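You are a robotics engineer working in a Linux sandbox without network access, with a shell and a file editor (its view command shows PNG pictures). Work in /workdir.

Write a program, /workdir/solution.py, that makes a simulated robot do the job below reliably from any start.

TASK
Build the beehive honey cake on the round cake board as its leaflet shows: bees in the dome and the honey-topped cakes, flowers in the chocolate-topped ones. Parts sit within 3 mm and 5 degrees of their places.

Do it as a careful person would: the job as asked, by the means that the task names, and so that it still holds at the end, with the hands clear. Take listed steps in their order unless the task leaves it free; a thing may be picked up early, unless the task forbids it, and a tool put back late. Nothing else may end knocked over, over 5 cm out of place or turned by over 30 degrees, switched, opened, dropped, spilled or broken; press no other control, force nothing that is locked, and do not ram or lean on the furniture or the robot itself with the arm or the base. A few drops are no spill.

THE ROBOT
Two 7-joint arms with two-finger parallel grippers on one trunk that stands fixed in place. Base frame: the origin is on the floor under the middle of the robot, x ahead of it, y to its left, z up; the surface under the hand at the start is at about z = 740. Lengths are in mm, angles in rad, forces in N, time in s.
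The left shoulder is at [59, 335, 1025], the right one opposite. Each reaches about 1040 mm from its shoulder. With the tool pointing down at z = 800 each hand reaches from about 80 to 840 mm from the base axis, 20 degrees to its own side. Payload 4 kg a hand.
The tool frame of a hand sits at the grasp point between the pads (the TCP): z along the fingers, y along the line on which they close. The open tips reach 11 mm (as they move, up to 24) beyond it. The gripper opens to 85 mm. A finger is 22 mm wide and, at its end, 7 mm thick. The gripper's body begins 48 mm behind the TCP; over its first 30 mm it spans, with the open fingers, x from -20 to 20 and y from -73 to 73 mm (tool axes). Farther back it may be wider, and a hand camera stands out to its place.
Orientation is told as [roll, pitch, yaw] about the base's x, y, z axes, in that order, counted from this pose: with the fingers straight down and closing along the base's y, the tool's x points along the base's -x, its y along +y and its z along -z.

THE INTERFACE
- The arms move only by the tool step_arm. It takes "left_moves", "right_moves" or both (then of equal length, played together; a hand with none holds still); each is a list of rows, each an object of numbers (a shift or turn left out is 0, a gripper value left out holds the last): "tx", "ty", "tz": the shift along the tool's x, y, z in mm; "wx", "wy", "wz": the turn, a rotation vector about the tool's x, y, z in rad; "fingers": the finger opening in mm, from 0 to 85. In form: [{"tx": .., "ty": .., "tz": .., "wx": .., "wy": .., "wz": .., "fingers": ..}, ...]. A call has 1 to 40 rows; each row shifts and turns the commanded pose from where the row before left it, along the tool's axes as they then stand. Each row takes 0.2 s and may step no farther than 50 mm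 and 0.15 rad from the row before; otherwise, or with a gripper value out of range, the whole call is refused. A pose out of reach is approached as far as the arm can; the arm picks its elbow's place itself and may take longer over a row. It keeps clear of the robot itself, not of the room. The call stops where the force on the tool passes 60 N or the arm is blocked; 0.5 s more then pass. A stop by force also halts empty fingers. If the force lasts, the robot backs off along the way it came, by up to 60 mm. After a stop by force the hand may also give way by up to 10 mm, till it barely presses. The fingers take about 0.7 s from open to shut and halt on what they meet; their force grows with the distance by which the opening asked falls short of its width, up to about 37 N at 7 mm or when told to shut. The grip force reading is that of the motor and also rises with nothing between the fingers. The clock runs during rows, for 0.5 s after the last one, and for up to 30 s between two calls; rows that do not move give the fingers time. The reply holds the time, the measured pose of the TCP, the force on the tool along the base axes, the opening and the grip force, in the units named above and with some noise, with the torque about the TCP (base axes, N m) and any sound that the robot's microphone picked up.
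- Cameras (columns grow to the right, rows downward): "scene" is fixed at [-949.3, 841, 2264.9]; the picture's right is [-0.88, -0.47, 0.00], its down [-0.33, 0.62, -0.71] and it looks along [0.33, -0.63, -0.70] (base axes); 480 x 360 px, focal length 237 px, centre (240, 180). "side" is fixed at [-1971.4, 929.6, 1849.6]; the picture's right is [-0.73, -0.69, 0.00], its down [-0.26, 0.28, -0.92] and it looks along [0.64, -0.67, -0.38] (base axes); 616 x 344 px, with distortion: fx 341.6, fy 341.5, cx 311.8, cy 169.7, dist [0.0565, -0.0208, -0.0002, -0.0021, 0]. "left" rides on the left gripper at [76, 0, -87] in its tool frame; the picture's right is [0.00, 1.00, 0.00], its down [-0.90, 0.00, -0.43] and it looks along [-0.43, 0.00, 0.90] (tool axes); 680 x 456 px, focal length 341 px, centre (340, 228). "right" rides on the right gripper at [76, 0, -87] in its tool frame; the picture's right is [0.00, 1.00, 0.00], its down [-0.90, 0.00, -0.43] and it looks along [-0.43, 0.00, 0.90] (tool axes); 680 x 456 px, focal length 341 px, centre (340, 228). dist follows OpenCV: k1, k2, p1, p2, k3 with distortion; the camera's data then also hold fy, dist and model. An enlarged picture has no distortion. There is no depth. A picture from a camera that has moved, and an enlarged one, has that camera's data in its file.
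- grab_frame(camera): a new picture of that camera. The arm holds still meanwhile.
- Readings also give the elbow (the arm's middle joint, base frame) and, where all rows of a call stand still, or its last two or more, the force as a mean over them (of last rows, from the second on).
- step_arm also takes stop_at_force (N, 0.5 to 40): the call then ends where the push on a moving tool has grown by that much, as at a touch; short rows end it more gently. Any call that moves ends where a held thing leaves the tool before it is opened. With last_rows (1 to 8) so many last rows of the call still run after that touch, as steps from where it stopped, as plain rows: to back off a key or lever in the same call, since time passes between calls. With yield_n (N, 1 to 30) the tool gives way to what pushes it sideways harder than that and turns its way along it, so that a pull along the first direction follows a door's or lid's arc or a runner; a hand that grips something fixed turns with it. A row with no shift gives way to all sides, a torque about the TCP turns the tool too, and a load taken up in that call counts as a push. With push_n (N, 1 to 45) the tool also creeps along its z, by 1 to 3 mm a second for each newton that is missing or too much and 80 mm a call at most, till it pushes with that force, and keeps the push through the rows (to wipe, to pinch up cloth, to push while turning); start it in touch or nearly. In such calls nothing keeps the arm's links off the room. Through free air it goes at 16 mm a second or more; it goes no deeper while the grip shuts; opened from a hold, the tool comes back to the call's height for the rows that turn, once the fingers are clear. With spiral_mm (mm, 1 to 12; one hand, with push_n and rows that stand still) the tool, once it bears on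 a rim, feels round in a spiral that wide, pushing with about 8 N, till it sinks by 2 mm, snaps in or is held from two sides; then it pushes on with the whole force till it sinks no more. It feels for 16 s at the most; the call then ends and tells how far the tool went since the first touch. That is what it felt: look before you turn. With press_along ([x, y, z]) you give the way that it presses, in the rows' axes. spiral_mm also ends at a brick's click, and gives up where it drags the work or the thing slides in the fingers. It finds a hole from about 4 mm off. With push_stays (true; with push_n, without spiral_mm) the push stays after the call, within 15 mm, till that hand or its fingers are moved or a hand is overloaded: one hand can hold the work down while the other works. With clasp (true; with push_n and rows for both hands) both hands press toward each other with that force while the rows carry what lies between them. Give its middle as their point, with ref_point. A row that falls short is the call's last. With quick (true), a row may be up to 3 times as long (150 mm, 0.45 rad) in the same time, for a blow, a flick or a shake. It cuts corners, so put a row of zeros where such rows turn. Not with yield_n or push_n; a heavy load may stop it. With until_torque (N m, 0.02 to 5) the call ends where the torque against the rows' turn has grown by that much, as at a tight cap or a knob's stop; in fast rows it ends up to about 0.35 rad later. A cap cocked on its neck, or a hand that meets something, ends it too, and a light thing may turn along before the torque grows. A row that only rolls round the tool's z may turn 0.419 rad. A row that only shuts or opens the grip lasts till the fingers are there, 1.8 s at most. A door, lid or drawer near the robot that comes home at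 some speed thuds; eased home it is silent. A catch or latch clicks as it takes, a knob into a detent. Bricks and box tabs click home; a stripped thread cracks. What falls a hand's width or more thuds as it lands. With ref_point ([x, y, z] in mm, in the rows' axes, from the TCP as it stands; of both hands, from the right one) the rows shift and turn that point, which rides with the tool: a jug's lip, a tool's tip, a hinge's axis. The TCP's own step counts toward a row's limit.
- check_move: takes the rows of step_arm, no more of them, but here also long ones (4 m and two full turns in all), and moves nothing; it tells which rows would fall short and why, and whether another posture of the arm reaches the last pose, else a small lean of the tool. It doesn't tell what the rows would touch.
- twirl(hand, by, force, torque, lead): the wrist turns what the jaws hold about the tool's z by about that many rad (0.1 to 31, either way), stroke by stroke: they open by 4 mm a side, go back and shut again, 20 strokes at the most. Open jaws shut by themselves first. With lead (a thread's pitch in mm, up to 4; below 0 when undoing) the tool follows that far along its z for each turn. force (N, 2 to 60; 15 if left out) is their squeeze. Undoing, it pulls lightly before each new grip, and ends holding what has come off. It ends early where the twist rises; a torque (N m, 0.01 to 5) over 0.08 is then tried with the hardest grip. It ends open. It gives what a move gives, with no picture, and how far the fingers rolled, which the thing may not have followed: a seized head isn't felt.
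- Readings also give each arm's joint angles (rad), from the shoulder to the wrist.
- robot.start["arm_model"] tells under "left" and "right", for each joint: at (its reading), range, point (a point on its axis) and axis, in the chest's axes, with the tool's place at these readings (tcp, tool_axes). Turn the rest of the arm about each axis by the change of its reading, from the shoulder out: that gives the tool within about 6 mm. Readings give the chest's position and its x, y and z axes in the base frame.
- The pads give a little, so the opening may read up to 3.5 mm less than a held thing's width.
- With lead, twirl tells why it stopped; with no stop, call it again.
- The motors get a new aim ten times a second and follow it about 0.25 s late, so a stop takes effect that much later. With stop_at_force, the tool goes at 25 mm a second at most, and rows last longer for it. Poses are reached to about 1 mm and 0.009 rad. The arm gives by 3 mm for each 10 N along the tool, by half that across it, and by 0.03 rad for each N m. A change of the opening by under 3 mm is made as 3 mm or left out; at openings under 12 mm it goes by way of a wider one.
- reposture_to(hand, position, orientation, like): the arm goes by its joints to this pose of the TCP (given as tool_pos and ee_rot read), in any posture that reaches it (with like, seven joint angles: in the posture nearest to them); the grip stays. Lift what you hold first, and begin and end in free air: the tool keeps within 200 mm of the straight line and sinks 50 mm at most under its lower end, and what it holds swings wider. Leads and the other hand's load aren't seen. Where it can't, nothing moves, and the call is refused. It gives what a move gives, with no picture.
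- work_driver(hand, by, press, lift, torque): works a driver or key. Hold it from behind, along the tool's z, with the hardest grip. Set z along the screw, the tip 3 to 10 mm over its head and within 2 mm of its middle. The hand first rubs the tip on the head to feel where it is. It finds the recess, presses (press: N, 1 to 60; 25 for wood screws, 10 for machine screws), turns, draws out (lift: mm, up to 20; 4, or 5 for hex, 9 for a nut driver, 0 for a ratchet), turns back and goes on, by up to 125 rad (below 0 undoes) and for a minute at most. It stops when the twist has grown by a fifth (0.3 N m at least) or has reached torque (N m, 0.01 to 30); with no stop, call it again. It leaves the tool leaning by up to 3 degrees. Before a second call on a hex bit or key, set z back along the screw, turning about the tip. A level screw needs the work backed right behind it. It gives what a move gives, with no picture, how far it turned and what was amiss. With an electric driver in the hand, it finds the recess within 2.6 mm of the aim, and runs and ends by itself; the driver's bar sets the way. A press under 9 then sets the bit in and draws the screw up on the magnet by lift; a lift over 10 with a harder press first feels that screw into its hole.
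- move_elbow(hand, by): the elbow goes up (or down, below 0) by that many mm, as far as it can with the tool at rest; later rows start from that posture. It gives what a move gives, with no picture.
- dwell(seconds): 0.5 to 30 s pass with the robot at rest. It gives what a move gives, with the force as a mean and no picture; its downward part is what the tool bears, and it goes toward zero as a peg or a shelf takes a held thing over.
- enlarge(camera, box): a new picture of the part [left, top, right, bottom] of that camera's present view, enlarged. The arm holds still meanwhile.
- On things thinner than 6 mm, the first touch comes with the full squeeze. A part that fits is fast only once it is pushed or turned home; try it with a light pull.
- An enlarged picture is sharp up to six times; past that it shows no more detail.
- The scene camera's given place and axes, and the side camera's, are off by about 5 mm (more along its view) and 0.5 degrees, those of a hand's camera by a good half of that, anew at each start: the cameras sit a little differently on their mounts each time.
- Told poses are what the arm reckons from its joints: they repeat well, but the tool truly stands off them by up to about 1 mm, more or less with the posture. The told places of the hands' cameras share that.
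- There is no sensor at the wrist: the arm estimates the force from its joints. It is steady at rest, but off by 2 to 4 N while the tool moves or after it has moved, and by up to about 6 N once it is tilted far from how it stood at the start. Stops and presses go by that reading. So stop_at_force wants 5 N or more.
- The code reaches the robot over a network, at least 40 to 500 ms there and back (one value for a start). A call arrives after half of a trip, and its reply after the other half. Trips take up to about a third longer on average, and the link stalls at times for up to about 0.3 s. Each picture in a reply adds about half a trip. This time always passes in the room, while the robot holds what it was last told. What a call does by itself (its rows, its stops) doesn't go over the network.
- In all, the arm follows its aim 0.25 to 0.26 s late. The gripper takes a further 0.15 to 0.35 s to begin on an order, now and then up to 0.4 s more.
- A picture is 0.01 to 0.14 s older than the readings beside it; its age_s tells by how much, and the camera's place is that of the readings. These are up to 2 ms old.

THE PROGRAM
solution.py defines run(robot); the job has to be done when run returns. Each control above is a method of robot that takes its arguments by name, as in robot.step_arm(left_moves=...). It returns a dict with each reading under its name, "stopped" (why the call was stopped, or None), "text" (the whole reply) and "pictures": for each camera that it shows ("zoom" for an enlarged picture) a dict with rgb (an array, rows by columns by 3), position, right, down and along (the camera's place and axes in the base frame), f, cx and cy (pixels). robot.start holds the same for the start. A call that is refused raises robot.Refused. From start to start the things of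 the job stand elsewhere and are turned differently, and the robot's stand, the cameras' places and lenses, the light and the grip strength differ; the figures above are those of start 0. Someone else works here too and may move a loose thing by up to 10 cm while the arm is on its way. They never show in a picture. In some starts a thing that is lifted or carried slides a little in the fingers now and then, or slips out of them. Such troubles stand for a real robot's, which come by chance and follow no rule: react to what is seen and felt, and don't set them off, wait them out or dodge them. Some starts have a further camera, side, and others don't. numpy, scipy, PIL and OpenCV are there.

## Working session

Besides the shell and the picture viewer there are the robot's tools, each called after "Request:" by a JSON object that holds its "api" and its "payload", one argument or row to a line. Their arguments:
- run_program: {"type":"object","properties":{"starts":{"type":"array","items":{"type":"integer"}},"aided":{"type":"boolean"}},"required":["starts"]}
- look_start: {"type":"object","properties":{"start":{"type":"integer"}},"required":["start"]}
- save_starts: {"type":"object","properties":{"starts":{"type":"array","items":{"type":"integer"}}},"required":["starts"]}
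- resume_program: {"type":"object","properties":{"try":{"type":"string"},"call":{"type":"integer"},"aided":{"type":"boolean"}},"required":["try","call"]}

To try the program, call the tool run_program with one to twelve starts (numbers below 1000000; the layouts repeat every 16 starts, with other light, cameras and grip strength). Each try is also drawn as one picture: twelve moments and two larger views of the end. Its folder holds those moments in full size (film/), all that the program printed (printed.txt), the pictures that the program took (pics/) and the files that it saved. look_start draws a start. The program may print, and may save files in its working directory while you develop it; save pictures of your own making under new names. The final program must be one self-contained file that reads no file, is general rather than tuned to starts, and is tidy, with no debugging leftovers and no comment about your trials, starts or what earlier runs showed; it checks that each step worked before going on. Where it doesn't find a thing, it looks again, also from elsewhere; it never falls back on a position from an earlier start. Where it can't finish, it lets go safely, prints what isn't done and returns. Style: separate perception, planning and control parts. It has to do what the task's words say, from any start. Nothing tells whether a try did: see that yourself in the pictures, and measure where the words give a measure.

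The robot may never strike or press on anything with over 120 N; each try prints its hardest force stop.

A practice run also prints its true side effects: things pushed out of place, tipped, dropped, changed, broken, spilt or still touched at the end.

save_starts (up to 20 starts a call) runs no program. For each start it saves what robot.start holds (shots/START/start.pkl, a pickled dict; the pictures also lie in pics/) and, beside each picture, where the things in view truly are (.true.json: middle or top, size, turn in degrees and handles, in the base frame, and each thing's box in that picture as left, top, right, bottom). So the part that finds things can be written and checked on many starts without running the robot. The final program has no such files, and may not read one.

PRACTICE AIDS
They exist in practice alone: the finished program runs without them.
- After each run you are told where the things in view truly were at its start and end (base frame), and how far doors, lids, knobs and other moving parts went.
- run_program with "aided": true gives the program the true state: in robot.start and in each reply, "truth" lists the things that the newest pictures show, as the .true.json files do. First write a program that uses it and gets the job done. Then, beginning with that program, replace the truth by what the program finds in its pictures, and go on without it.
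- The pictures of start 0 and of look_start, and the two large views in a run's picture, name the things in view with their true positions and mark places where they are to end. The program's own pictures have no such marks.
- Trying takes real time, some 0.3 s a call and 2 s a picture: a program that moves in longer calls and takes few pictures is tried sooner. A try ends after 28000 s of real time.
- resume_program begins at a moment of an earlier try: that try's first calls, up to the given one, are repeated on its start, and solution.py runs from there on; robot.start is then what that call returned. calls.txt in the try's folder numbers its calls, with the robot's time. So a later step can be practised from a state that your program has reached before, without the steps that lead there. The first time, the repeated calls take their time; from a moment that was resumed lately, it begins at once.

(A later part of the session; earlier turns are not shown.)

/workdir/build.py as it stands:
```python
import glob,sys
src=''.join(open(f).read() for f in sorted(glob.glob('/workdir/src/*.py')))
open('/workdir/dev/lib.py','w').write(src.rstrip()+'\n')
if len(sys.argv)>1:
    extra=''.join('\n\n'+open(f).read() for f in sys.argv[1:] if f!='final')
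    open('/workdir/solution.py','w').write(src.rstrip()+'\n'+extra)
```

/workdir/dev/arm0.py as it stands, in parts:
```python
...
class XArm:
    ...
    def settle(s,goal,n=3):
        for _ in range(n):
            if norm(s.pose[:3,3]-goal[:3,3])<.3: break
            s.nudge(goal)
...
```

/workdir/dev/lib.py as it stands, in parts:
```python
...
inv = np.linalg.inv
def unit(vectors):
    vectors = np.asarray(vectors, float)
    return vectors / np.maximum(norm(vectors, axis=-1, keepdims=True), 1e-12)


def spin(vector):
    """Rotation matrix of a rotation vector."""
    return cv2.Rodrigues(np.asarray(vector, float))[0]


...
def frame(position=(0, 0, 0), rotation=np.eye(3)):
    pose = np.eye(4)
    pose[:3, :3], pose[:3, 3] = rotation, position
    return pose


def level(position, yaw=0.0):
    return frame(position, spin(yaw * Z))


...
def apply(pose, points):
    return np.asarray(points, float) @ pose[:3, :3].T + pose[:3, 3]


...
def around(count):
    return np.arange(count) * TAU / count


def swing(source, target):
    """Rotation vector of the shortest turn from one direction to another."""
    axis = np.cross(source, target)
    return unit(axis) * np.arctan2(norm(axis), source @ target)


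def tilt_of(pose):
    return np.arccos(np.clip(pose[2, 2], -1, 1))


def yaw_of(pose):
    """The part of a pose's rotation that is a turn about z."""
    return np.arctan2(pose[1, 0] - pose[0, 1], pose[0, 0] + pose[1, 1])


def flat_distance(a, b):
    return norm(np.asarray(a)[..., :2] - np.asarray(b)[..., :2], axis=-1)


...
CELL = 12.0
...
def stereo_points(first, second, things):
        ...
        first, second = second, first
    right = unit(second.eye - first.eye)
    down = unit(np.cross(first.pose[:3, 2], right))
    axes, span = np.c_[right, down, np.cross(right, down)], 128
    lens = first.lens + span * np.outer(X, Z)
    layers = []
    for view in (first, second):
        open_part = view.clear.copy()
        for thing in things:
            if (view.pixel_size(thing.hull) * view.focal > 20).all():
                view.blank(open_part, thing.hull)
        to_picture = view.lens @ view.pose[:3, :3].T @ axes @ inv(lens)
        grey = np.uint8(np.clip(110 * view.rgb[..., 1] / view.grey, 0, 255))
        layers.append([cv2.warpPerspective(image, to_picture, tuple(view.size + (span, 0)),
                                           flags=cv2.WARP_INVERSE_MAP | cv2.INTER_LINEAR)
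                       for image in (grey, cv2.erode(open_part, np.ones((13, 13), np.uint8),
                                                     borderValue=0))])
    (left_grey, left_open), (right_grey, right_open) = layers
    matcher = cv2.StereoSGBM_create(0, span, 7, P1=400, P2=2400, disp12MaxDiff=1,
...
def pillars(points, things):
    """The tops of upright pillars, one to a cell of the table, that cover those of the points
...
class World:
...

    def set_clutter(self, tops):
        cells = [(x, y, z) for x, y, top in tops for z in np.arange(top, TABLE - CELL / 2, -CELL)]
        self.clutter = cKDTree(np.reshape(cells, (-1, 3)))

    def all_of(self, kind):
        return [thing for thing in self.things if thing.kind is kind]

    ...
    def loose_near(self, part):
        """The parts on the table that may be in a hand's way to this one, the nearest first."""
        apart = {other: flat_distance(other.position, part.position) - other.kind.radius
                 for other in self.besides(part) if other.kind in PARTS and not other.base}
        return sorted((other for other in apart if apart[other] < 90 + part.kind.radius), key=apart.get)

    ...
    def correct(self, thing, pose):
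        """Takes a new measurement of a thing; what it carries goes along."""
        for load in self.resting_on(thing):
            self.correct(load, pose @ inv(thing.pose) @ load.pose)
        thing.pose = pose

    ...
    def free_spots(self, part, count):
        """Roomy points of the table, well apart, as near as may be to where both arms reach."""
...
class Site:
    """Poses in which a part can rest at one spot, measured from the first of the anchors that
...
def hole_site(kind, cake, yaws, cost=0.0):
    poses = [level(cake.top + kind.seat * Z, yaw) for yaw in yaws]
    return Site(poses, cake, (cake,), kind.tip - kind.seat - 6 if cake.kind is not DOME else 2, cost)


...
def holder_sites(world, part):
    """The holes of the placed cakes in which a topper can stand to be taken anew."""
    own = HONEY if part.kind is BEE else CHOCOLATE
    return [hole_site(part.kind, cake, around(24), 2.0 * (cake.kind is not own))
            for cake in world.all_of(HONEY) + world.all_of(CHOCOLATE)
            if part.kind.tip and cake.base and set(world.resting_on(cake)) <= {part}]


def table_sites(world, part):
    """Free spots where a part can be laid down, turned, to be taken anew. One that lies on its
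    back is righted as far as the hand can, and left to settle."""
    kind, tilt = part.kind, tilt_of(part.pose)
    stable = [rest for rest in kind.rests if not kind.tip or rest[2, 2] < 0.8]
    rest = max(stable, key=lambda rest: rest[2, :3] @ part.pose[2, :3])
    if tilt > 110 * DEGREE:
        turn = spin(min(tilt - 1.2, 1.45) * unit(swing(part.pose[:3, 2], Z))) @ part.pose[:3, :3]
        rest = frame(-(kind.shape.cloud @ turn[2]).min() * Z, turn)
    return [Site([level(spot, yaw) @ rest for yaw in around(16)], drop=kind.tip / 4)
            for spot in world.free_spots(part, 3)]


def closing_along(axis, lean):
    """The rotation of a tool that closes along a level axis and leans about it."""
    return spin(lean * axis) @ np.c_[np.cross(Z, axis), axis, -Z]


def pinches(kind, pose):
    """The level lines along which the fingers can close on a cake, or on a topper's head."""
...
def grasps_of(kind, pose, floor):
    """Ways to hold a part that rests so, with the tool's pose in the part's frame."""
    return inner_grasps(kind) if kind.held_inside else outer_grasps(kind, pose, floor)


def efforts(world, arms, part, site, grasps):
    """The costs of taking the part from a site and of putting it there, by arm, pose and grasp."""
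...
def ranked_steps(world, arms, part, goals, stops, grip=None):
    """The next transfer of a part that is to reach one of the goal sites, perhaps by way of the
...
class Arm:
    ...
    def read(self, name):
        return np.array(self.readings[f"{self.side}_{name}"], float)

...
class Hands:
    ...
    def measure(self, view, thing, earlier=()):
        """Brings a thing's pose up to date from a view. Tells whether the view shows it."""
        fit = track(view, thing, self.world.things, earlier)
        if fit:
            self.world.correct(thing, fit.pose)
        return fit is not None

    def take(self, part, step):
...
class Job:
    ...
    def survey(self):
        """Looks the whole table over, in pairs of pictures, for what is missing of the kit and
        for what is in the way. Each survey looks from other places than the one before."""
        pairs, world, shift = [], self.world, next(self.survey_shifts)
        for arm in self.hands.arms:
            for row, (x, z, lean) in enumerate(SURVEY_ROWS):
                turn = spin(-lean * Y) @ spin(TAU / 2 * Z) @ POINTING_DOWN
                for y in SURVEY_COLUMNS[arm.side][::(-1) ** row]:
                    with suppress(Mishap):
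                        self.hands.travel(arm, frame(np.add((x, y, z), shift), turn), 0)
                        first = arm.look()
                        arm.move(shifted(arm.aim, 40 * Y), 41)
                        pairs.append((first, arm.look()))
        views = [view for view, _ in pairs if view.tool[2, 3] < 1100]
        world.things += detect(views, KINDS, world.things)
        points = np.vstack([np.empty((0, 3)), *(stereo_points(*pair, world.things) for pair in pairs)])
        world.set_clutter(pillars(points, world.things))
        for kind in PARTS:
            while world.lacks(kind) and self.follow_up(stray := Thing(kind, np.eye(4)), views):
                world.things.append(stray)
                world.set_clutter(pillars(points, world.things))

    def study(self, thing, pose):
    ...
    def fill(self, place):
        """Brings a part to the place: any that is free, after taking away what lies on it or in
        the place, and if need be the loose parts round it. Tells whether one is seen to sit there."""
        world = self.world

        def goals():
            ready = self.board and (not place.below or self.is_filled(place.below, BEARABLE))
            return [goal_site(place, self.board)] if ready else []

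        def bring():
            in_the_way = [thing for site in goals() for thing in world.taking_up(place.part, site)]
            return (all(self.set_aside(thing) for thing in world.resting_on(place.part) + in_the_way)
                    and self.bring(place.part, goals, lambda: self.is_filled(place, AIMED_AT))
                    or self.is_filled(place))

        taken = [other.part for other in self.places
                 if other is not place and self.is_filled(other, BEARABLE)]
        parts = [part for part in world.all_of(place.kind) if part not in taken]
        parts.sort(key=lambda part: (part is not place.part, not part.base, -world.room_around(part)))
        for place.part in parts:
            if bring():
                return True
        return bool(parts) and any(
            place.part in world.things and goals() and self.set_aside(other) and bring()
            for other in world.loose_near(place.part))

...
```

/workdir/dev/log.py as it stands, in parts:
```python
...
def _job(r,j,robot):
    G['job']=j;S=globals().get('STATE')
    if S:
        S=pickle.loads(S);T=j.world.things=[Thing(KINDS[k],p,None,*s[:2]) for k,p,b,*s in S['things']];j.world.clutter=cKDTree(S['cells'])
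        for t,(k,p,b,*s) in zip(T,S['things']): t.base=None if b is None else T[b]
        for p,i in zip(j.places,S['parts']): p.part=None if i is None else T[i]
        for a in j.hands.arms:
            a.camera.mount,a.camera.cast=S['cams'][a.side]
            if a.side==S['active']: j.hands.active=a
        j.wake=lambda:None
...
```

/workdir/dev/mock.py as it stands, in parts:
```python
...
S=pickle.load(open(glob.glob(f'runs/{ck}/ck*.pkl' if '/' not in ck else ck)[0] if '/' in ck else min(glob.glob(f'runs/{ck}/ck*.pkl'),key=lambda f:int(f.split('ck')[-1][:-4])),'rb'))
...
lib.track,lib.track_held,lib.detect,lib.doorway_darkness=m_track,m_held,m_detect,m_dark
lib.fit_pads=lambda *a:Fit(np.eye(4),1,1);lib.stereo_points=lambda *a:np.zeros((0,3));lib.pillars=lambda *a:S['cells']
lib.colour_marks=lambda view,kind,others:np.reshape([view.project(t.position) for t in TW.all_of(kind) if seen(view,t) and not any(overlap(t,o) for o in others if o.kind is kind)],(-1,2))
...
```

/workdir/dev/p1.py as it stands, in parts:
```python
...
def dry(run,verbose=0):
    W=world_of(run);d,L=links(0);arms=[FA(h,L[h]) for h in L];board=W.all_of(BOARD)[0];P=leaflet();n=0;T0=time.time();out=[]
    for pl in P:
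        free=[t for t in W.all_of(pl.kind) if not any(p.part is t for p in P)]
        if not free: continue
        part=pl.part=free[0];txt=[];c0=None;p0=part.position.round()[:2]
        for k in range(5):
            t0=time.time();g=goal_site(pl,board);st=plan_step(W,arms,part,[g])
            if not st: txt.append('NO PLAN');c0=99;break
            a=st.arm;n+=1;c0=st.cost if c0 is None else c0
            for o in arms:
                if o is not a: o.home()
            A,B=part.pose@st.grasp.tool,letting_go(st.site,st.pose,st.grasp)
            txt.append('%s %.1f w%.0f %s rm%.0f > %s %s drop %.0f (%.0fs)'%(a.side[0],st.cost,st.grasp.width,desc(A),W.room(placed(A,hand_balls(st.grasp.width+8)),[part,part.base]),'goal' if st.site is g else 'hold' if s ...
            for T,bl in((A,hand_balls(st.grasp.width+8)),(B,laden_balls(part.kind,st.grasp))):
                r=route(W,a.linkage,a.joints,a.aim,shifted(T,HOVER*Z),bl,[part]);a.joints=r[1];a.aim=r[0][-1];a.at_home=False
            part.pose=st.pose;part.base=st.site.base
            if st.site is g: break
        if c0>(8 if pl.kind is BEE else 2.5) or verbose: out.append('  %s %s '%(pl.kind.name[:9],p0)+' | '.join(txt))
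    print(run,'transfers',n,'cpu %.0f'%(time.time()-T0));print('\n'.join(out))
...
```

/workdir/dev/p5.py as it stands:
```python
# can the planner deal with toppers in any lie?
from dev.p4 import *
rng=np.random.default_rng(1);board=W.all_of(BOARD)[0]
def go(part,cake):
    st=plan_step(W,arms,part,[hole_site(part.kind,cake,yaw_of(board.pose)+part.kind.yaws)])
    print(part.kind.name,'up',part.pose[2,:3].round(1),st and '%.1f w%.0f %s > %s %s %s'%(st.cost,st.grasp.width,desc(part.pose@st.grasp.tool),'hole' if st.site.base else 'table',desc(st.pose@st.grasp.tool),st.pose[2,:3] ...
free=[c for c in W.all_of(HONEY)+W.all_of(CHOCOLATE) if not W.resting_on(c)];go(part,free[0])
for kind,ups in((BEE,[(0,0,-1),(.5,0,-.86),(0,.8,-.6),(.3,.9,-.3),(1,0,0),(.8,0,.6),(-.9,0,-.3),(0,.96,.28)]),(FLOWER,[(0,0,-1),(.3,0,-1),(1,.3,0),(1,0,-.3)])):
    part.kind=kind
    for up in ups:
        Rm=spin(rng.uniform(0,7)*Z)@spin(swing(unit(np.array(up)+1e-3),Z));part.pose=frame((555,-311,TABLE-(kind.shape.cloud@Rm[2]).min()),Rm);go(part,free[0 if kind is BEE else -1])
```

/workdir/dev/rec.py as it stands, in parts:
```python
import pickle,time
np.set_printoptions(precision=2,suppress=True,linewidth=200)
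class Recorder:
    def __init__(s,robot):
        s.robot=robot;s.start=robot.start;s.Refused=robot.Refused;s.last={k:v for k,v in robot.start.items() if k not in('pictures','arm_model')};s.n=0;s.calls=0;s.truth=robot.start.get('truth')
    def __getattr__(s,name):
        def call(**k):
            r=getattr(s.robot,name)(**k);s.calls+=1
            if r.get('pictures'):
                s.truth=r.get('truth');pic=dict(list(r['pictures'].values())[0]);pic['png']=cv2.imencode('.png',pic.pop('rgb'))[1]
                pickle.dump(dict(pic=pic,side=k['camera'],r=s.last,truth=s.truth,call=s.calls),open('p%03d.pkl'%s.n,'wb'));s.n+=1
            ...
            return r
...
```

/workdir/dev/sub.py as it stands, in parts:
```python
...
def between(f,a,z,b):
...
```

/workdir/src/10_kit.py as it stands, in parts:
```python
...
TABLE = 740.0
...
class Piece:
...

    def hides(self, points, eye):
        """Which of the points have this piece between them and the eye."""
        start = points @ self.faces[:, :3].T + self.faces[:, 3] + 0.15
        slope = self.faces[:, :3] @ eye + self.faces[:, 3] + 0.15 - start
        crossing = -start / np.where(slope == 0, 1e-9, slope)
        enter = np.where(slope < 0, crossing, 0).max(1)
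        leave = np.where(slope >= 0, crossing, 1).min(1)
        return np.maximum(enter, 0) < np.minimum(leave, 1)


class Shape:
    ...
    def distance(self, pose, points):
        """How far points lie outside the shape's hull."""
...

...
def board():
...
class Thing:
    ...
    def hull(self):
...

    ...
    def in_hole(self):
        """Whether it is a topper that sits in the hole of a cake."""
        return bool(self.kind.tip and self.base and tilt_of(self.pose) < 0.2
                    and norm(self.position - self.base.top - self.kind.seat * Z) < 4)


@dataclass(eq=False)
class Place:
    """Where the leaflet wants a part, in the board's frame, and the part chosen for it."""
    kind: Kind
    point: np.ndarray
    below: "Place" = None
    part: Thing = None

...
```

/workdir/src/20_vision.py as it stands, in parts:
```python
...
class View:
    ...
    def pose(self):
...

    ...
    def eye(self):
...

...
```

```bash
cd /workdir; export OMP_NUM_THREADS=1; python3 - <<'E'
s=open('dev/p5.py').read()
s=s.replace("free=[c","""    if not st:
        G=list(grasps_of(part.kind,part.pose,part.floor));o=efforts(W,arms,part,Site([part.pose],part.base),G)[0][:,0] if G else None;T=table_sites(W,part)
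        print('   grasps',len(G),G and np.isfinite(o).any(0).sum(),'to table',G and [int(np.isfinite(efforts(W,arms,part,s,G)[1]+o[:,None]).sum()) for s in T],'ranked',len(ranked_steps(W,arms,part,[hole_site(part.kind,cake,yaw_of(board.pose)+part.kind.yaws)],holder_sites(W,part)+T)),[(round(P.width),round(P.spread),round(P.cost,1)) for P in pinches(part.kind,T[0].poses[0])])
free=[c""")
open('dev/p5.py','w').write(s)
E
python3 -m dev.p5 027_start36 453 555 -311 | grep -A1 None
```

```text
sugar bee up [ 0.  0. -1.] None
   grasps 324 118 to table [45, 67, 59] ranked 0 [(19, 5, np.float64(1.9)), (21, 4, np.float64(2.6)), (21, 2, np.float64(1.9)), (21, 2, np.float64(1.6)), (20, 3, np.float64(1.9)), (18, 3, np.float64(2.4)), (17, 2, np.float64(1.4)), (18, 1, np.float64(0.9)), (18, 1, np.float64(1.1)), (19, 4, np.float64(1.8))]
sugar bee up [ 0.5  0.  -0.9] None
   grasps 114 3 to table [0, 0, 0] ranked 0 [(14, 0, np.float64(0.5)), (17, 5, np.float64(3.0)), (19, 4, np.float64(2.3)), (21, 2, np.float64(1.7)), (21, 3, np.float64(1.9)), (20, 3, np.float64(1.6)), (21, 3, np.float64(1.9)), (21, 2, np.float64(1.7)), (19, 4, np.float64(2.3)), (17, 5, np.float64(3.0))]
--
sugar bee up [1. 0. 0.] None
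   grasps 74 22 to table [0, 0, 0] ranked 0 [(23, 0, np.float64(0.0)), (22, 3, np.float64(1.2)), (22, 0, np.float64(1.2)), (21, 2, np.float64(1.5)), (19, 3, np.float64(1.8)), (17, 2, np.float64(1.6)), (17, 0, np.float64(0.8)), (17, 4, np.float64(1.7)), (20, 4, np.float64(1.8)), (22, 3, np.float64(1.2))]
--
sugar bee up [-0.9  0.  -0.3] None
   grasps 68 0 to table [0, 0, 0] ranked 0 [(23, 0, np.float64(0.0)), (22, 3, np.float64(1.2)), (22, 0, np.float64(1.2)), (21, 2, np.float64(1.5)), (19, 3, np.float64(1.8)), (17, 2, np.float64(1.6)), (17, 0, np.float64(0.8)), (17, 4, np.float64(1.7)), (20, 4, np.float64(1.8)), (22, 3, np.float64(1.2))]
--
sugar flower up [ 0.3  0.  -1. ] None
   grasps 342 123 to table [0, 0, 0] ranked 0 [(23, 0, np.float64(0.1)), (22, 3, np.float64(1.2)), (21, 2, np.float64(1.9)), (19, 4, np.float64(2.6)), (17, 5, np.float64(2.9)), (15, 1, np.float64(1.3)), (17, 5, np.float64(2.9)), (19, 4, np.float64(2.6)), (21, 2, np.float64(1.8)), (22, 3, np.float64(1.2))]
--
sugar flower up [ 1.   0.  -0.3] None
   grasps 118 42 to table [0, 0, 0] ranked 0 [(23, 0, np.float64(0.0)), (22, 3, np.float64(1.2)), (21, 2, np.float64(1.9)), (19, 4, np.float64(2.2)), (18, 4, np.float64(2.6)), (16, 4, np.float64(2.6)), (18, 4, np.float64(2.6)), (19, 4, np.float64(2.3)), (21, 2, np.float64(1.8)), (22, 3, np.float64(1.2))]
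```

```bash
cd /workdir; export OMP_NUM_THREADS=1; python3 - <<'E'
from dev.sub import *
between('34','def table_sites','def closing_along','''def table_lies(part):
    """How a part may be laid down: as it rests by itself. A topper that lies stays as it is,
    or is righted some way from its back and left to settle."""
    kind, tilt = part.kind, tilt_of(part.pose)
    if not kind.tip or tilt < 0.6:
        return [next(rest for rest in kind.rests if not kind.tip or rest[2, 2] < 0.8)]
    axis = unit(swing(part.pose[:3, 2], Z))
    turns = [spin(min(tilt - 1.2, angle) * axis) for angle in (1.45, 1.1)] if tilt > 1.9 else [np.eye(3)]
    return [frame(-(kind.shape.cloud @ turn[2]).min() * Z, turn) for turn in turns @ part.pose[:3, :3]]


def table_sites(world, part):
    """Free spots where a part can be laid down, turned, to be taken anew."""
    return [Site([level(spot, yaw) @ lie for yaw in around(16)], drop=part.kind.tip / 4)
            for spot in world.free_spots(part, 3) for lie in table_lies(part)]


''')
between('32','    def set_clutter','    def all_of','''    def set_clutter(self, tops):
        cells = [(x, y, z) for x, y, top in tops for z in np.arange(top, TABLE - CELL / 2, -CELL)]
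        self.tops, self.clutter = np.reshape(tops, (-1, 3)), cKDTree(np.reshape(cells, (-1, 3)))

''')
sub('25','''    for thing in things:
        points = points[thing.kind.shape.distance(thing.pose, points) > 14]
''','''    for thing in things:
        points = thing.disown(points)
''')
sub('10','''    def hides(self, points, eye):
        back = inv(self.pose)
        return self.kind.shape.hull.hides(apply(back, points), apply(back, eye))

''','')
sub('10','''self.kind.seat * Z) < 4)
''','''self.kind.seat * Z) < 4)

    def hides(self, points, eye):
        back = inv(self.pose)
        return self.kind.shape.hull.hides(apply(back, points), apply(back, eye))

    def disown(self, points):
        """Those of the measured points that are too far off to lie on it."""
        return points[self.kind.shape.distance(self.pose, points) > 14]
''')
sub('50','''                world.things.append(stray)
                world.set_clutter(pillars(points, world.things))
''','''                world.things.append(stray)
''')
sub('50','''        self.world.correct(thing, fit.pose)
''','''        self.world.correct(thing, fit.pose)
        self.world.set_clutter(thing.disown(self.world.tops))
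''')
sub('50','for other in world.loose_near(place.part))','for other in [*world.loose_near(place.part), place.part])')
sub('50','''the place, and if need be the loose parts round it. Tells''','''the place. If need be the loose parts round it, or the part itself, are first set aside.
        Tells''')
for f in('dev/log.py',):
    s=open(f).read().replace("j.world.clutter=cKDTree(S['cells'])","j.world.set_clutter(S['cells'][np.unique(S['cells'][:,:2],axis=0,return_index=True)[1]])");open(f,'w').write(s)
s=open('dev/mock.py').read().replace("lib.pillars=lambda *a:S['cells']","lib.pillars=lambda *a:S['cells'][np.unique(S['cells'][:,:2],axis=0,return_index=True)[1]]");open('dev/mock.py','w').write(s)
s=open('dev/p5.py').read().replace("free=[c","W.clutter=cKDTree(S['cells'][flat_distance(S['cells'],p)>60]);free=[c").replace(",[(round(P.width),round(P.spread),round(P.cost,1)) for P in pinches(part.kind,T[0].poses[0])]","");open('dev/p5.py','w').write(s)
E
python3 build.py dev/rec.py dev/log.py; python3 -m dev.p5 027_start36 453 555 -311
```

```text
sugar bee up [-0.7 -0.  -0.7] 7.8 w14 lean 42 az  -89 cam^ > table lean 23 az   69 camv [-0.9 -0.   0.4]
sugar bee up [ 0.  0. -1.] None
   grasps 324 190 to table [45, 329, 67, 307, 59, 302] ranked 0
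sugar bee up [ 0.5  0.  -0.9] 14.1 w15 lean 48 az    3 cam^ > table lean 21 az -119 camv [1.  0.  0.1]
sugar bee up [ 0.   0.8 -0.6] 9.4 w23 lean 26 az  148 camv > table lean 32 az  -77 cam^ [0.  0.9 0.4]
sugar bee up [ 0.3  0.9 -0.3] 12.4 w22 lean 55 az   92 cam^ > hole lean 52 az   -3 camv [0. 0. 1.]
sugar bee up [1. 0. 0.] 7.1 w14 lean 42 az  125 camv > hole lean 48 az    0 cam^ [0. 0. 1.]
sugar bee up [0.8 0.  0.6] 5.5 w14 lean  0 az  -10 cam- > hole lean 53 az    0 cam^ [0. 0. 1.]
sugar bee up [-0.9  0.  -0.3] 10.9 w14 lean 15 az  152 camv > table lean 15 az -141 camv [-0.9  0.  -0.3]
sugar bee up [0.  1.  0.3] 2.8 w23 lean 62 az -106 cam^ > hole lean 12 az -180 camv [0. 0. 1.]
sugar flower up [ 0.  0. -1.] 9.6 w22 lean 62 az -104 cam^ > table lean 23 az   84 camv [ 0.7  0.7 -0.1]
sugar flower up [ 0.3  0.  -1. ] 10.4 w22 lean 35 az   -7 cam^ > table lean 31 az  144 camv [ 1.   0.  -0.2]
sugar flower up [1.  0.3 0. ] 4.6 w22 lean 35 az  -41 camv > hole lean 55 az  -37 cam^ [0. 0. 1.]
sugar flower up [ 1.   0.  -0.3] 8.4 w23 lean  0 az   36 cam- > table lean  0 az  -77 cam- [ 1.   0.  -0.3]
```

Request:
{"api": "run_program", "payload": {
  "starts": [35,36,38,39,42,43,45,47],
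  "aided": true
}}

```text
start 35: the program ran to its end; ended at 823 s after 471 calls; force stops 0; side effects: none; picture: runs/029_start35/film.png
truly, at the start (base frame, mm): round cake board middle [655.0, 0.0, 753.0], turned -90.0 degrees; doorway cake layer middle [427.0, 326.0, 748.0], turned -157.0 degrees; widest plain cake layer middle [740.0, 211.0, 748.0], turned -88.0 degrees; wide cake layer middle [621.0, 393.0, 748.0], turned -91.0 degrees; medium cake layer middle [593.0, 249.0, 748.0], turned -103.0 degrees; narrow cake layer middle [770.0, -184.0, 748.0], turned -84.0 degrees; solid cake layer middle [724.0, -401.0, 748.0], turned 123.0 degrees; glazed cake dome middle [782.0, -301.0, 751.0], turned -10.0 degrees; honey-topped comb cake middle [362.0, -307.0, 756.0], turned 141.0 degrees; chocolate-topped comb cake middle [680.0, -176.0, 756.0], turned -63.0 degrees; honey-topped comb cake middle [885.0, -325.0, 756.0], turned 142.0 degrees; chocolate-topped comb cake middle [372.0, -412.0, 756.0], turned -9.0 degrees; honey-topped comb cake middle [714.0, -311.0, 756.0], turned -94.0 degrees; chocolate-topped comb cake middle [398.0, -219.0, 756.0], turned -30.0 degrees; sugar bee middle [479.0, 46.0, 747.0], turned -78.0 degrees; sugar flower middle [465.0, -16.0, 756.0], turned -18.0 degrees
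truly, at the end (base frame, mm): round cake board middle [655.0, 0.0, 753.0], turned -90.0 degrees; doorway cake layer middle [655.0, 0.0, 768.0], turned -90.0 degrees; widest plain cake layer middle [655.0, 0.0, 784.0], turned -104.0 degrees; wide cake layer middle [655.0, 0.0, 800.0], turned -122.0 degrees; medium cake layer middle [655.0, 0.0, 816.0], turned -119.0 degrees; narrow cake layer middle [655.0, -1.0, 832.0], turned -84.0 degrees; solid cake layer middle [654.0, 0.0, 848.0], turned 108.0 degrees; honey-topped comb cake middle [655.0, -92.0, 776.0], turned -150.0 degrees; chocolate-topped comb cake middle [655.0, 91.0, 776.0], turned -150.0 degrees; honey-topped comb cake middle [734.0, 45.0, 776.0], turned -30.0 degrees; chocolate-topped comb cake middle [734.0, -46.0, 776.0], turned -90.0 degrees; honey-topped comb cake middle [577.0, 46.0, 776.0], turned 90.0 degrees; chocolate-topped comb cake middle [577.0, -46.0, 776.0], turned -90.0 degrees; sugar flower middle [508.0, 189.0, 746.0], turned 44.0 degrees; sugar bee middle [517.0, -294.0, 747.0], turned 160.0 degrees; star die middle [355.0, -628.0, 763.0], turned -90.0 degrees
sugar flower: the sugar flower isn't where it was
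Not in place: 1 x sugar bee, 3 x sugar flower

start 36: the program ran to its end; ended at 1080 s after 593 calls; force stops 0; side effects: none; picture: runs/029_start36/film.png
truly, at the start (base frame, mm): round cake board middle [605.0, 100.0, 753.0], turned -90.0 degrees; doorway cake layer middle [532.0, 479.0, 748.0], turned 60.0 degrees; widest plain cake layer middle [688.0, 300.0, 748.0], turned -93.0 degrees; wide cake layer middle [711.0, 455.0, 748.0], turned -84.0 degrees; medium cake layer middle [549.0, 309.0, 748.0], turned -109.0 degrees; narrow cake layer middle [768.0, -155.0, 748.0], turned -90.0 degrees; solid cake layer middle [871.0, -233.0, 748.0], turned -63.0 degrees; glazed cake dome middle [597.0, -383.0, 751.0], turned 80.0 degrees; honey-topped comb cake middle [663.0, -231.0, 756.0], turned -170.0 degrees; chocolate-topped comb cake middle [584.0, -88.0, 756.0], turned 159.0 degrees; honey-topped comb cake middle [758.0, -387.0, 756.0], turned -54.0 degrees; chocolate-topped comb cake middle [555.0, -202.0, 756.0], turned 112.0 degrees; honey-topped comb cake middle [671.0, -344.0, 756.0], turned -140.0 degrees; chocolate-topped comb cake middle [577.0, -278.0, 756.0], turned -178.0 degrees; sugar bee middle [384.0, -216.0, 747.0], turned 81.0 degrees; sugar flower middle [386.0, 8.0, 756.0], turned -102.0 degrees
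truly, at the end (base frame, mm): round cake board middle [605.0, 100.0, 753.0], turned -90.0 degrees; doorway cake layer middle [605.0, 100.0, 768.0], turned -91.0 degrees; widest plain cake layer middle [605.0, 100.0, 784.0], turned -144.0 degrees; wide cake layer middle [605.0, 100.0, 800.0], turned -129.0 degrees; medium cake layer middle [605.0, 100.0, 816.0], turned -139.0 degrees; narrow cake layer middle [605.0, 100.0, 832.0], turned -45.0 degrees; solid cake layer middle [606.0, 101.0, 848.0], turned 12.0 degrees; glazed cake dome middle [606.0, 100.0, 867.0], turned 51.0 degrees; honey-topped comb cake middle [606.0, 10.0, 776.0], turned 150.0 degrees; chocolate-topped comb cake middle [684.0, 54.0, 776.0], turned -150.0 degrees; honey-topped comb cake middle [526.0, 145.0, 776.0], turned -30.0 degrees; chocolate-topped comb cake middle [605.0, 191.0, 776.0], turned 90.0 degrees; honey-topped comb cake middle [683.0, 145.0, 776.0], turned -89.0 degrees; chocolate-topped comb cake middle [527.0, 54.0, 776.0], turned -150.0 degrees; sugar bee middle [606.0, 9.0, 791.0], turned -87.0 degrees; sugar flower middle [605.0, 192.0, 790.0], turned -18.0 degrees
widest plain layer: the widest plain layer isn't where it was
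sugar bee: the sugar bee isn't where it was

start 38: the program ran to its end; ended at 1160 s after 597 calls; force stops 0; side effects: none; picture: runs/029_start38/film.png
truly, at the start (base frame, mm): round cake board middle [637.0, 147.0, 753.0], turned -89.0 degrees; doorway cake layer middle [586.0, 485.0, 748.0], turned -102.0 degrees; widest plain cake layer middle [748.0, 353.0, 748.0], turned -91.0 degrees; wide cake layer middle [768.0, 511.0, 748.0], turned -1.0 degrees; medium cake layer middle [563.0, 338.0, 748.0], turned -86.0 degrees; narrow cake layer middle [790.0, -55.0, 748.0], turned -90.0 degrees; solid cake layer middle [800.0, -324.0, 748.0], turned -145.0 degrees; glazed cake dome middle [787.0, -216.0, 751.0], turned -141.0 degrees; honey-topped comb cake middle [690.0, -247.0, 756.0], turned -99.0 degrees; chocolate-topped comb cake middle [648.0, -55.0, 756.0], turned -97.0 degrees; honey-topped comb cake middle [712.0, -167.0, 756.0], turned -109.0 degrees; chocolate-topped comb cake middle [628.0, -166.0, 756.0], turned -64.0 degrees; honey-topped comb cake middle [510.0, -363.0, 756.0], turned 153.0 degrees; chocolate-topped comb cake middle [369.0, -96.0, 756.0], turned -76.0 degrees; sugar bee middle [488.0, -215.0, 747.0], turned 152.0 degrees; sugar flower middle [457.0, 50.0, 756.0], turned 126.0 degrees
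truly, at the end (base frame, mm): round cake board middle [637.0, 147.0, 753.0], turned -89.0 degrees; doorway cake layer middle [636.0, 147.0, 768.0], turned -89.0 degrees; widest plain cake layer middle [637.0, 147.0, 784.0], turned -104.0 degrees; wide cake layer middle [638.0, 147.0, 800.0], turned -14.0 degrees; medium cake layer middle [636.0, 147.0, 816.0], turned -99.0 degrees; narrow cake layer middle [636.0, 147.0, 832.0], turned -28.0 degrees; solid cake layer middle [636.0, 147.0, 848.0], turned -130.0 degrees; glazed cake dome middle [637.0, 147.0, 867.0], turned 149.0 degrees; honey-topped comb cake middle [714.0, 194.0, 776.0], turned -29.0 degrees; chocolate-topped comb cake middle [716.0, 103.0, 776.0], turned -89.0 degrees; honey-topped comb cake middle [556.0, 190.0, 776.0], turned -89.0 degrees; chocolate-topped comb cake middle [559.0, 99.0, 776.0], turned -89.0 degrees; honey-topped comb cake middle [638.0, 57.0, 776.0], turned -89.0 degrees; chocolate-topped comb cake middle [635.0, 237.0, 776.0], turned 91.0 degrees; sugar bee middle [638.0, 57.0, 791.0], turned -88.0 degrees; sugar flower middle [671.0, -56.0, 746.0], turned -113.0 degrees
dome: stopped in row 1 (right hand): the held thing left the tool
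honey-topped cake: stopped in row 2 (left hand): the held thing left the tool
honey-topped cake: stopped in row 3 (left hand): the held thing left the tool
chocolate-topped cake: stopped in row 1 (left hand): the held thing left the tool
sugar bee: the sugar bee isn't where it was
sugar bee: the sugar bee isn't where it was
sugar flower: the sugar flower isn't where it was
Not in place: 1 x sugar bee, 3 x sugar flower

start 39: the program ran to its end; ended at 952 s after 574 calls; force stops 0; side effects: none; picture: runs/029_start39/film.png
truly, at the start (base frame, mm): round cake board middle [610.0, 100.0, 753.0], turned -89.0 degrees; doorway cake layer middle [546.0, 452.0, 748.0], turned -171.0 degrees; widest plain cake layer middle [683.0, 302.0, 748.0], turned -85.0 degrees; wide cake layer middle [829.0, 453.0, 748.0], turned 111.0 degrees; medium cake layer middle [401.0, 355.0, 748.0], turned -82.0 degrees; narrow cake layer middle [693.0, -130.0, 748.0], turned -143.0 degrees; solid cake layer middle [678.0, -309.0, 748.0], turned -170.0 degrees; glazed cake dome middle [602.0, -371.0, 751.0], turned 20.0 degrees; honey-topped comb cake middle [605.0, -454.0, 756.0], turned 84.0 degrees; chocolate-topped comb cake middle [387.0, -253.0, 756.0], turned -87.0 degrees; honey-topped comb cake middle [369.0, -331.0, 756.0], turned -104.0 degrees; chocolate-topped comb cake middle [385.0, 104.0, 756.0], turned -115.0 degrees; honey-topped comb cake middle [877.0, -181.0, 756.0], turned 132.0 degrees; chocolate-topped comb cake middle [736.0, -232.0, 756.0], turned -72.0 degrees; sugar bee middle [440.0, 261.0, 747.0], turned 133.0 degrees; sugar flower middle [373.0, -32.0, 756.0], turned -137.0 degrees
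truly, at the end (base frame, mm): round cake board middle [610.0, 100.0, 753.0], turned -89.0 degrees; doorway cake layer middle [609.0, 99.0, 768.0], turned -88.0 degrees; widest plain cake layer middle [609.0, 100.0, 784.0], turned -115.0 degrees; wide cake layer middle [610.0, 99.0, 800.0], turned 22.0 degrees; medium cake layer middle [608.0, 100.0, 816.0], turned -111.0 degrees; narrow cake layer middle [609.0, 100.0, 832.0], turned -156.0 degrees; solid cake layer middle [609.0, 99.0, 848.0], turned -78.0 degrees; glazed cake dome middle [610.0, 100.0, 867.0], turned -23.0 degrees; honey-topped comb cake middle [687.0, 146.0, 776.0], turned 151.0 degrees; chocolate-topped comb cake middle [608.0, 190.0, 776.0], turned 31.0 degrees; honey-topped comb cake middle [611.0, 9.0, 776.0], turned 31.0 degrees; chocolate-topped comb cake middle [532.0, 53.0, 776.0], turned 151.0 degrees; honey-topped comb cake middle [530.0, 144.0, 776.0], turned 91.0 degrees; chocolate-topped comb cake middle [689.0, 56.0, 776.0], turned -90.0 degrees; sugar flower middle [532.0, 53.0, 790.0], turned 127.0 degrees; star die middle [305.0, -528.0, 763.0], turned -90.0 degrees
narrow layer: stopped in row 2 (left hand): the held thing left the tool
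solid layer: stopped in row 3 (right hand): the held thing left the tool
sugar bee: the sugar bee isn't where it was

start 42: the program ran to its end; ended at 988 s after 592 calls; force stops 0; side effects: none; picture: runs/029_start42/film.png
truly, at the start (base frame, mm): round cake board middle [588.0, 104.0, 753.0], turned -90.0 degrees; doorway cake layer middle [426.0, 375.0, 748.0], turned -119.0 degrees; widest plain cake layer middle [695.0, 305.0, 748.0], turned -90.0 degrees; wide cake layer middle [828.0, 437.0, 748.0], turned -73.0 degrees; medium cake layer middle [566.0, 349.0, 748.0], turned 1.0 degrees; narrow cake layer middle [698.0, -207.0, 748.0], turned -157.0 degrees; solid cake layer middle [792.0, -373.0, 748.0], turned -177.0 degrees; glazed cake dome middle [590.0, -202.0, 751.0], turned 125.0 degrees; honey-topped comb cake middle [642.0, -416.0, 756.0], turned 20.0 degrees; chocolate-topped comb cake middle [321.0, -124.0, 756.0], turned 71.0 degrees; honey-topped comb cake middle [409.0, -287.0, 756.0], turned 114.0 degrees; chocolate-topped comb cake middle [536.0, -441.0, 756.0], turned -154.0 degrees; honey-topped comb cake middle [393.0, 4.0, 756.0], turned -84.0 degrees; chocolate-topped comb cake middle [810.0, -232.0, 756.0], turned 66.0 degrees; sugar bee middle [690.0, -114.0, 747.0], turned -116.0 degrees; sugar flower middle [541.0, -129.0, 756.0], turned 93.0 degrees
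truly, at the end (base frame, mm): round cake board middle [588.0, 104.0, 753.0], turned -90.0 degrees; doorway cake layer middle [588.0, 104.0, 768.0], turned -90.0 degrees; widest plain cake layer middle [588.0, 104.0, 784.0], turned -119.0 degrees; wide cake layer middle [588.0, 105.0, 800.0], turned -42.0 degrees; medium cake layer middle [587.0, 104.0, 816.0], turned -29.0 degrees; narrow cake layer middle [588.0, 104.0, 832.0], turned -81.0 degrees; solid cake layer middle [588.0, 104.0, 848.0], turned -101.0 degrees; glazed cake dome middle [588.0, 105.0, 867.0], turned -129.0 degrees; honey-topped comb cake middle [587.0, 14.0, 776.0], turned -30.0 degrees; chocolate-topped comb cake middle [510.0, 59.0, 776.0], turned 30.0 degrees; honey-topped comb cake middle [667.0, 151.0, 776.0], turned 90.0 degrees; chocolate-topped comb cake middle [587.0, 195.0, 776.0], turned 30.0 degrees; honey-topped comb cake middle [509.0, 150.0, 776.0], turned -30.0 degrees; chocolate-topped comb cake middle [666.0, 59.0, 776.0], turned 30.0 degrees; sugar bee middle [587.0, 14.0, 791.0], turned -90.0 degrees; sugar flower middle [509.0, 59.0, 790.0], turned 126.0 degrees
solid layer: stopped in row 5 (right hand): the held thing left the tool
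chocolate-topped cake: stopped in row 6 (right hand): the held thing left the tool

start 43: the program ran to its end; ended at 1021 s after 596 calls; force stops 0; side effects: none; picture: runs/029_start43/film.png
truly, at the start (base frame, mm): round cake board middle [663.0, 98.0, 753.0], turned -89.0 degrees; doorway cake layer middle [580.0, 522.0, 748.0], turned -27.0 degrees; widest plain cake layer middle [711.0, 315.0, 748.0], turned 72.0 degrees; wide cake layer middle [735.0, 450.0, 748.0], turned -90.0 degrees; medium cake layer middle [372.0, 260.0, 748.0], turned -7.0 degrees; narrow cake layer middle [790.0, -105.0, 748.0], turned -90.0 degrees; solid cake layer middle [774.0, -214.0, 748.0], turned -173.0 degrees; glazed cake dome middle [810.0, -338.0, 751.0], turned 141.0 degrees; honey-topped comb cake middle [355.0, -172.0, 756.0], turned -97.0 degrees; chocolate-topped comb cake middle [709.0, -108.0, 756.0], turned -84.0 degrees; honey-topped comb cake middle [339.0, 4.0, 756.0], turned 166.0 degrees; chocolate-topped comb cake middle [456.0, -71.0, 756.0], turned 47.0 degrees; honey-topped comb cake middle [600.0, -424.0, 756.0], turned 177.0 degrees; chocolate-topped comb cake middle [673.0, -270.0, 756.0], turned -158.0 degrees; sugar bee middle [474.0, 53.0, 747.0], turned 144.0 degrees; sugar flower middle [604.0, -210.0, 756.0], turned -159.0 degrees
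truly, at the end (base frame, mm): round cake board middle [663.0, 98.0, 753.0], turned -89.0 degrees; doorway cake layer middle [663.0, 99.0, 768.0], turned -89.0 degrees; widest plain cake layer middle [664.0, 98.0, 784.0], turned 57.0 degrees; wide cake layer middle [663.0, 98.0, 800.0], turned -119.0 degrees; medium cake layer middle [663.0, 98.0, 816.0], turned -81.0 degrees; narrow cake layer middle [663.0, 100.0, 832.0], turned 1.0 degrees; solid cake layer middle [664.0, 98.0, 848.0], turned -157.0 degrees; glazed cake dome middle [662.0, 99.0, 867.0], turned 156.0 degrees; honey-topped comb cake middle [584.0, 143.0, 776.0], turned -89.0 degrees; chocolate-topped comb cake middle [585.0, 52.0, 776.0], turned 30.0 degrees; honey-topped comb cake middle [664.0, 7.0, 776.0], turned -89.0 degrees; chocolate-topped comb cake middle [662.0, 190.0, 776.0], turned 91.0 degrees; honey-topped comb cake middle [742.0, 144.0, 776.0], turned -89.0 degrees; chocolate-topped comb cake middle [742.0, 55.0, 776.0], turned 31.0 degrees; sugar bee middle [742.0, 145.0, 791.0], turned -90.0 degrees; sugar flower middle [585.0, 52.0, 790.0], turned -89.0 degrees
honey-topped cake: stopped in row 3 (right hand): the held thing left the tool
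honey-topped cake: stopped in row 3 (left hand): the held thing left the tool
chocolate-topped cake: stopped in row 3 (right hand): the held thing left the tool
chocolate-topped cake: stopped in row 6 (right hand): the held thing left the tool
chocolate-topped cake: the chocolate-topped cake isn't where it was
chocolate-topped cake: stopped in row 4 (left hand): the held thing left the tool

start 45: the program ran to its end; ended at 1146 s after 611 calls; force stops 0; side effects: none; picture: runs/029_start45/film.png
truly, at the start (base frame, mm): round cake board middle [567.0, 104.0, 753.0], turned -90.0 degrees; doorway cake layer middle [453.0, 444.0, 748.0], turned -12.0 degrees; widest plain cake layer middle [698.0, 321.0, 748.0], turned -91.0 degrees; wide cake layer middle [667.0, 451.0, 748.0], turned -88.0 degrees; medium cake layer middle [473.0, 303.0, 748.0], turned -76.0 degrees; narrow cake layer middle [834.0, -192.0, 748.0], turned 82.0 degrees; solid cake layer middle [766.0, -359.0, 748.0], turned -153.0 degrees; glazed cake dome middle [692.0, -224.0, 751.0], turned 13.0 degrees; honey-topped comb cake middle [627.0, -82.0, 756.0], turned 11.0 degrees; chocolate-topped comb cake middle [718.0, -96.0, 756.0], turned -178.0 degrees; honey-topped comb cake middle [617.0, -250.0, 756.0], turned -42.0 degrees; chocolate-topped comb cake middle [885.0, -371.0, 756.0], turned -111.0 degrees; honey-topped comb cake middle [396.0, -31.0, 756.0], turned -99.0 degrees; chocolate-topped comb cake middle [857.0, -279.0, 756.0], turned 90.0 degrees; sugar bee middle [422.0, -299.0, 747.0], turned 84.0 degrees; sugar flower middle [614.0, -411.0, 756.0], turned -47.0 degrees
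truly, at the end (base frame, mm): round cake board middle [634.0, 118.0, 753.0], turned -89.0 degrees; doorway cake layer middle [634.0, 117.0, 768.0], turned -89.0 degrees; widest plain cake layer middle [634.0, 118.0, 784.0], turned -105.0 degrees; wide cake layer middle [634.0, 117.0, 800.0], turned -117.0 degrees; medium cake layer middle [634.0, 118.0, 816.0], turned -91.0 degrees; narrow cake layer middle [634.0, 118.0, 832.0], turned 112.0 degrees; solid cake layer middle [634.0, 118.0, 848.0], turned -106.0 degrees; glazed cake dome middle [635.0, 118.0, 867.0], turned -1.0 degrees; honey-topped comb cake middle [634.0, 26.0, 776.0], turned 91.0 degrees; chocolate-topped comb cake middle [556.0, 71.0, 776.0], turned -150.0 degrees; honey-topped comb cake middle [555.0, 162.0, 776.0], turned 30.0 degrees; chocolate-topped comb cake middle [633.0, 208.0, 776.0], turned -29.0 degrees; honey-topped comb cake middle [712.0, 164.0, 776.0], turned -28.0 degrees; chocolate-topped comb cake middle [712.0, 73.0, 776.0], turned 30.0 degrees; sugar bee middle [555.0, 162.0, 791.0], turned -90.0 degrees; sugar flower middle [713.0, 73.0, 790.0], turned 54.0 degrees
doorway layer: stopped in row 5 (left hand): the force on the tool changed by as much as was asked
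doorway layer: the board isn't where it was

start 47: the program ran to its end; ended at 1043 s after 586 calls; force stops 0; side effects: none; picture: runs/029_start47/film.png
truly, at the start (base frame, mm): round cake board middle [655.0, 150.0, 753.0], turned -90.0 degrees; doorway cake layer middle [485.0, 551.0, 748.0], turned 71.0 degrees; widest plain cake layer middle [745.0, 355.0, 748.0], turned -90.0 degrees; wide cake layer middle [662.0, 480.0, 748.0], turned 6.0 degrees; medium cake layer middle [436.0, 315.0, 748.0], turned -114.0 degrees; narrow cake layer middle [930.0, -137.0, 748.0], turned -90.0 degrees; solid cake layer middle [789.0, -224.0, 748.0], turned -179.0 degrees; glazed cake dome middle [690.0, -39.0, 751.0], turned 80.0 degrees; honey-topped comb cake middle [434.0, 84.0, 756.0], turned 108.0 degrees; chocolate-topped comb cake middle [693.0, -318.0, 756.0], turned 105.0 degrees; honey-topped comb cake middle [656.0, -150.0, 756.0], turned 92.0 degrees; chocolate-topped comb cake middle [459.0, 6.0, 756.0], turned 47.0 degrees; honey-topped comb cake middle [830.0, -129.0, 756.0], turned -102.0 degrees; chocolate-topped comb cake middle [363.0, -163.0, 756.0], turned -11.0 degrees; sugar bee middle [631.0, -31.0, 747.0], turned -168.0 degrees; sugar flower middle [440.0, 197.0, 756.0], turned 67.0 degrees
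truly, at the end (base frame, mm): round cake board middle [655.0, 150.0, 753.0], turned -90.0 degrees; doorway cake layer middle [654.0, 150.0, 768.0], turned -91.0 degrees; widest plain cake layer middle [654.0, 150.0, 784.0], turned -105.0 degrees; wide cake layer middle [655.0, 149.0, 800.0], turned -24.0 degrees; medium cake layer middle [654.0, 150.0, 816.0], turned -129.0 degrees; narrow cake layer middle [655.0, 150.0, 832.0], turned -29.0 degrees; solid cake layer middle [656.0, 150.0, 848.0], turned -179.0 degrees; glazed cake dome middle [655.0, 150.0, 867.0], turned 153.0 degrees; honey-topped comb cake middle [577.0, 196.0, 776.0], turned -150.0 degrees; chocolate-topped comb cake middle [734.0, 105.0, 776.0], turned 30.0 degrees; honey-topped comb cake middle [655.0, 58.0, 776.0], turned -150.0 degrees; chocolate-topped comb cake middle [576.0, 105.0, 776.0], turned 30.0 degrees; honey-topped comb cake middle [733.0, 195.0, 776.0], turned -90.0 degrees; chocolate-topped comb cake middle [655.0, 241.0, 776.0], turned 150.0 degrees; sugar bee middle [655.0, 58.0, 791.0], turned -90.0 degrees; sugar flower middle [733.0, 105.0, 790.0], turned -18.0 degrees
sugar bee: the sugar bee isn't where it was
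```

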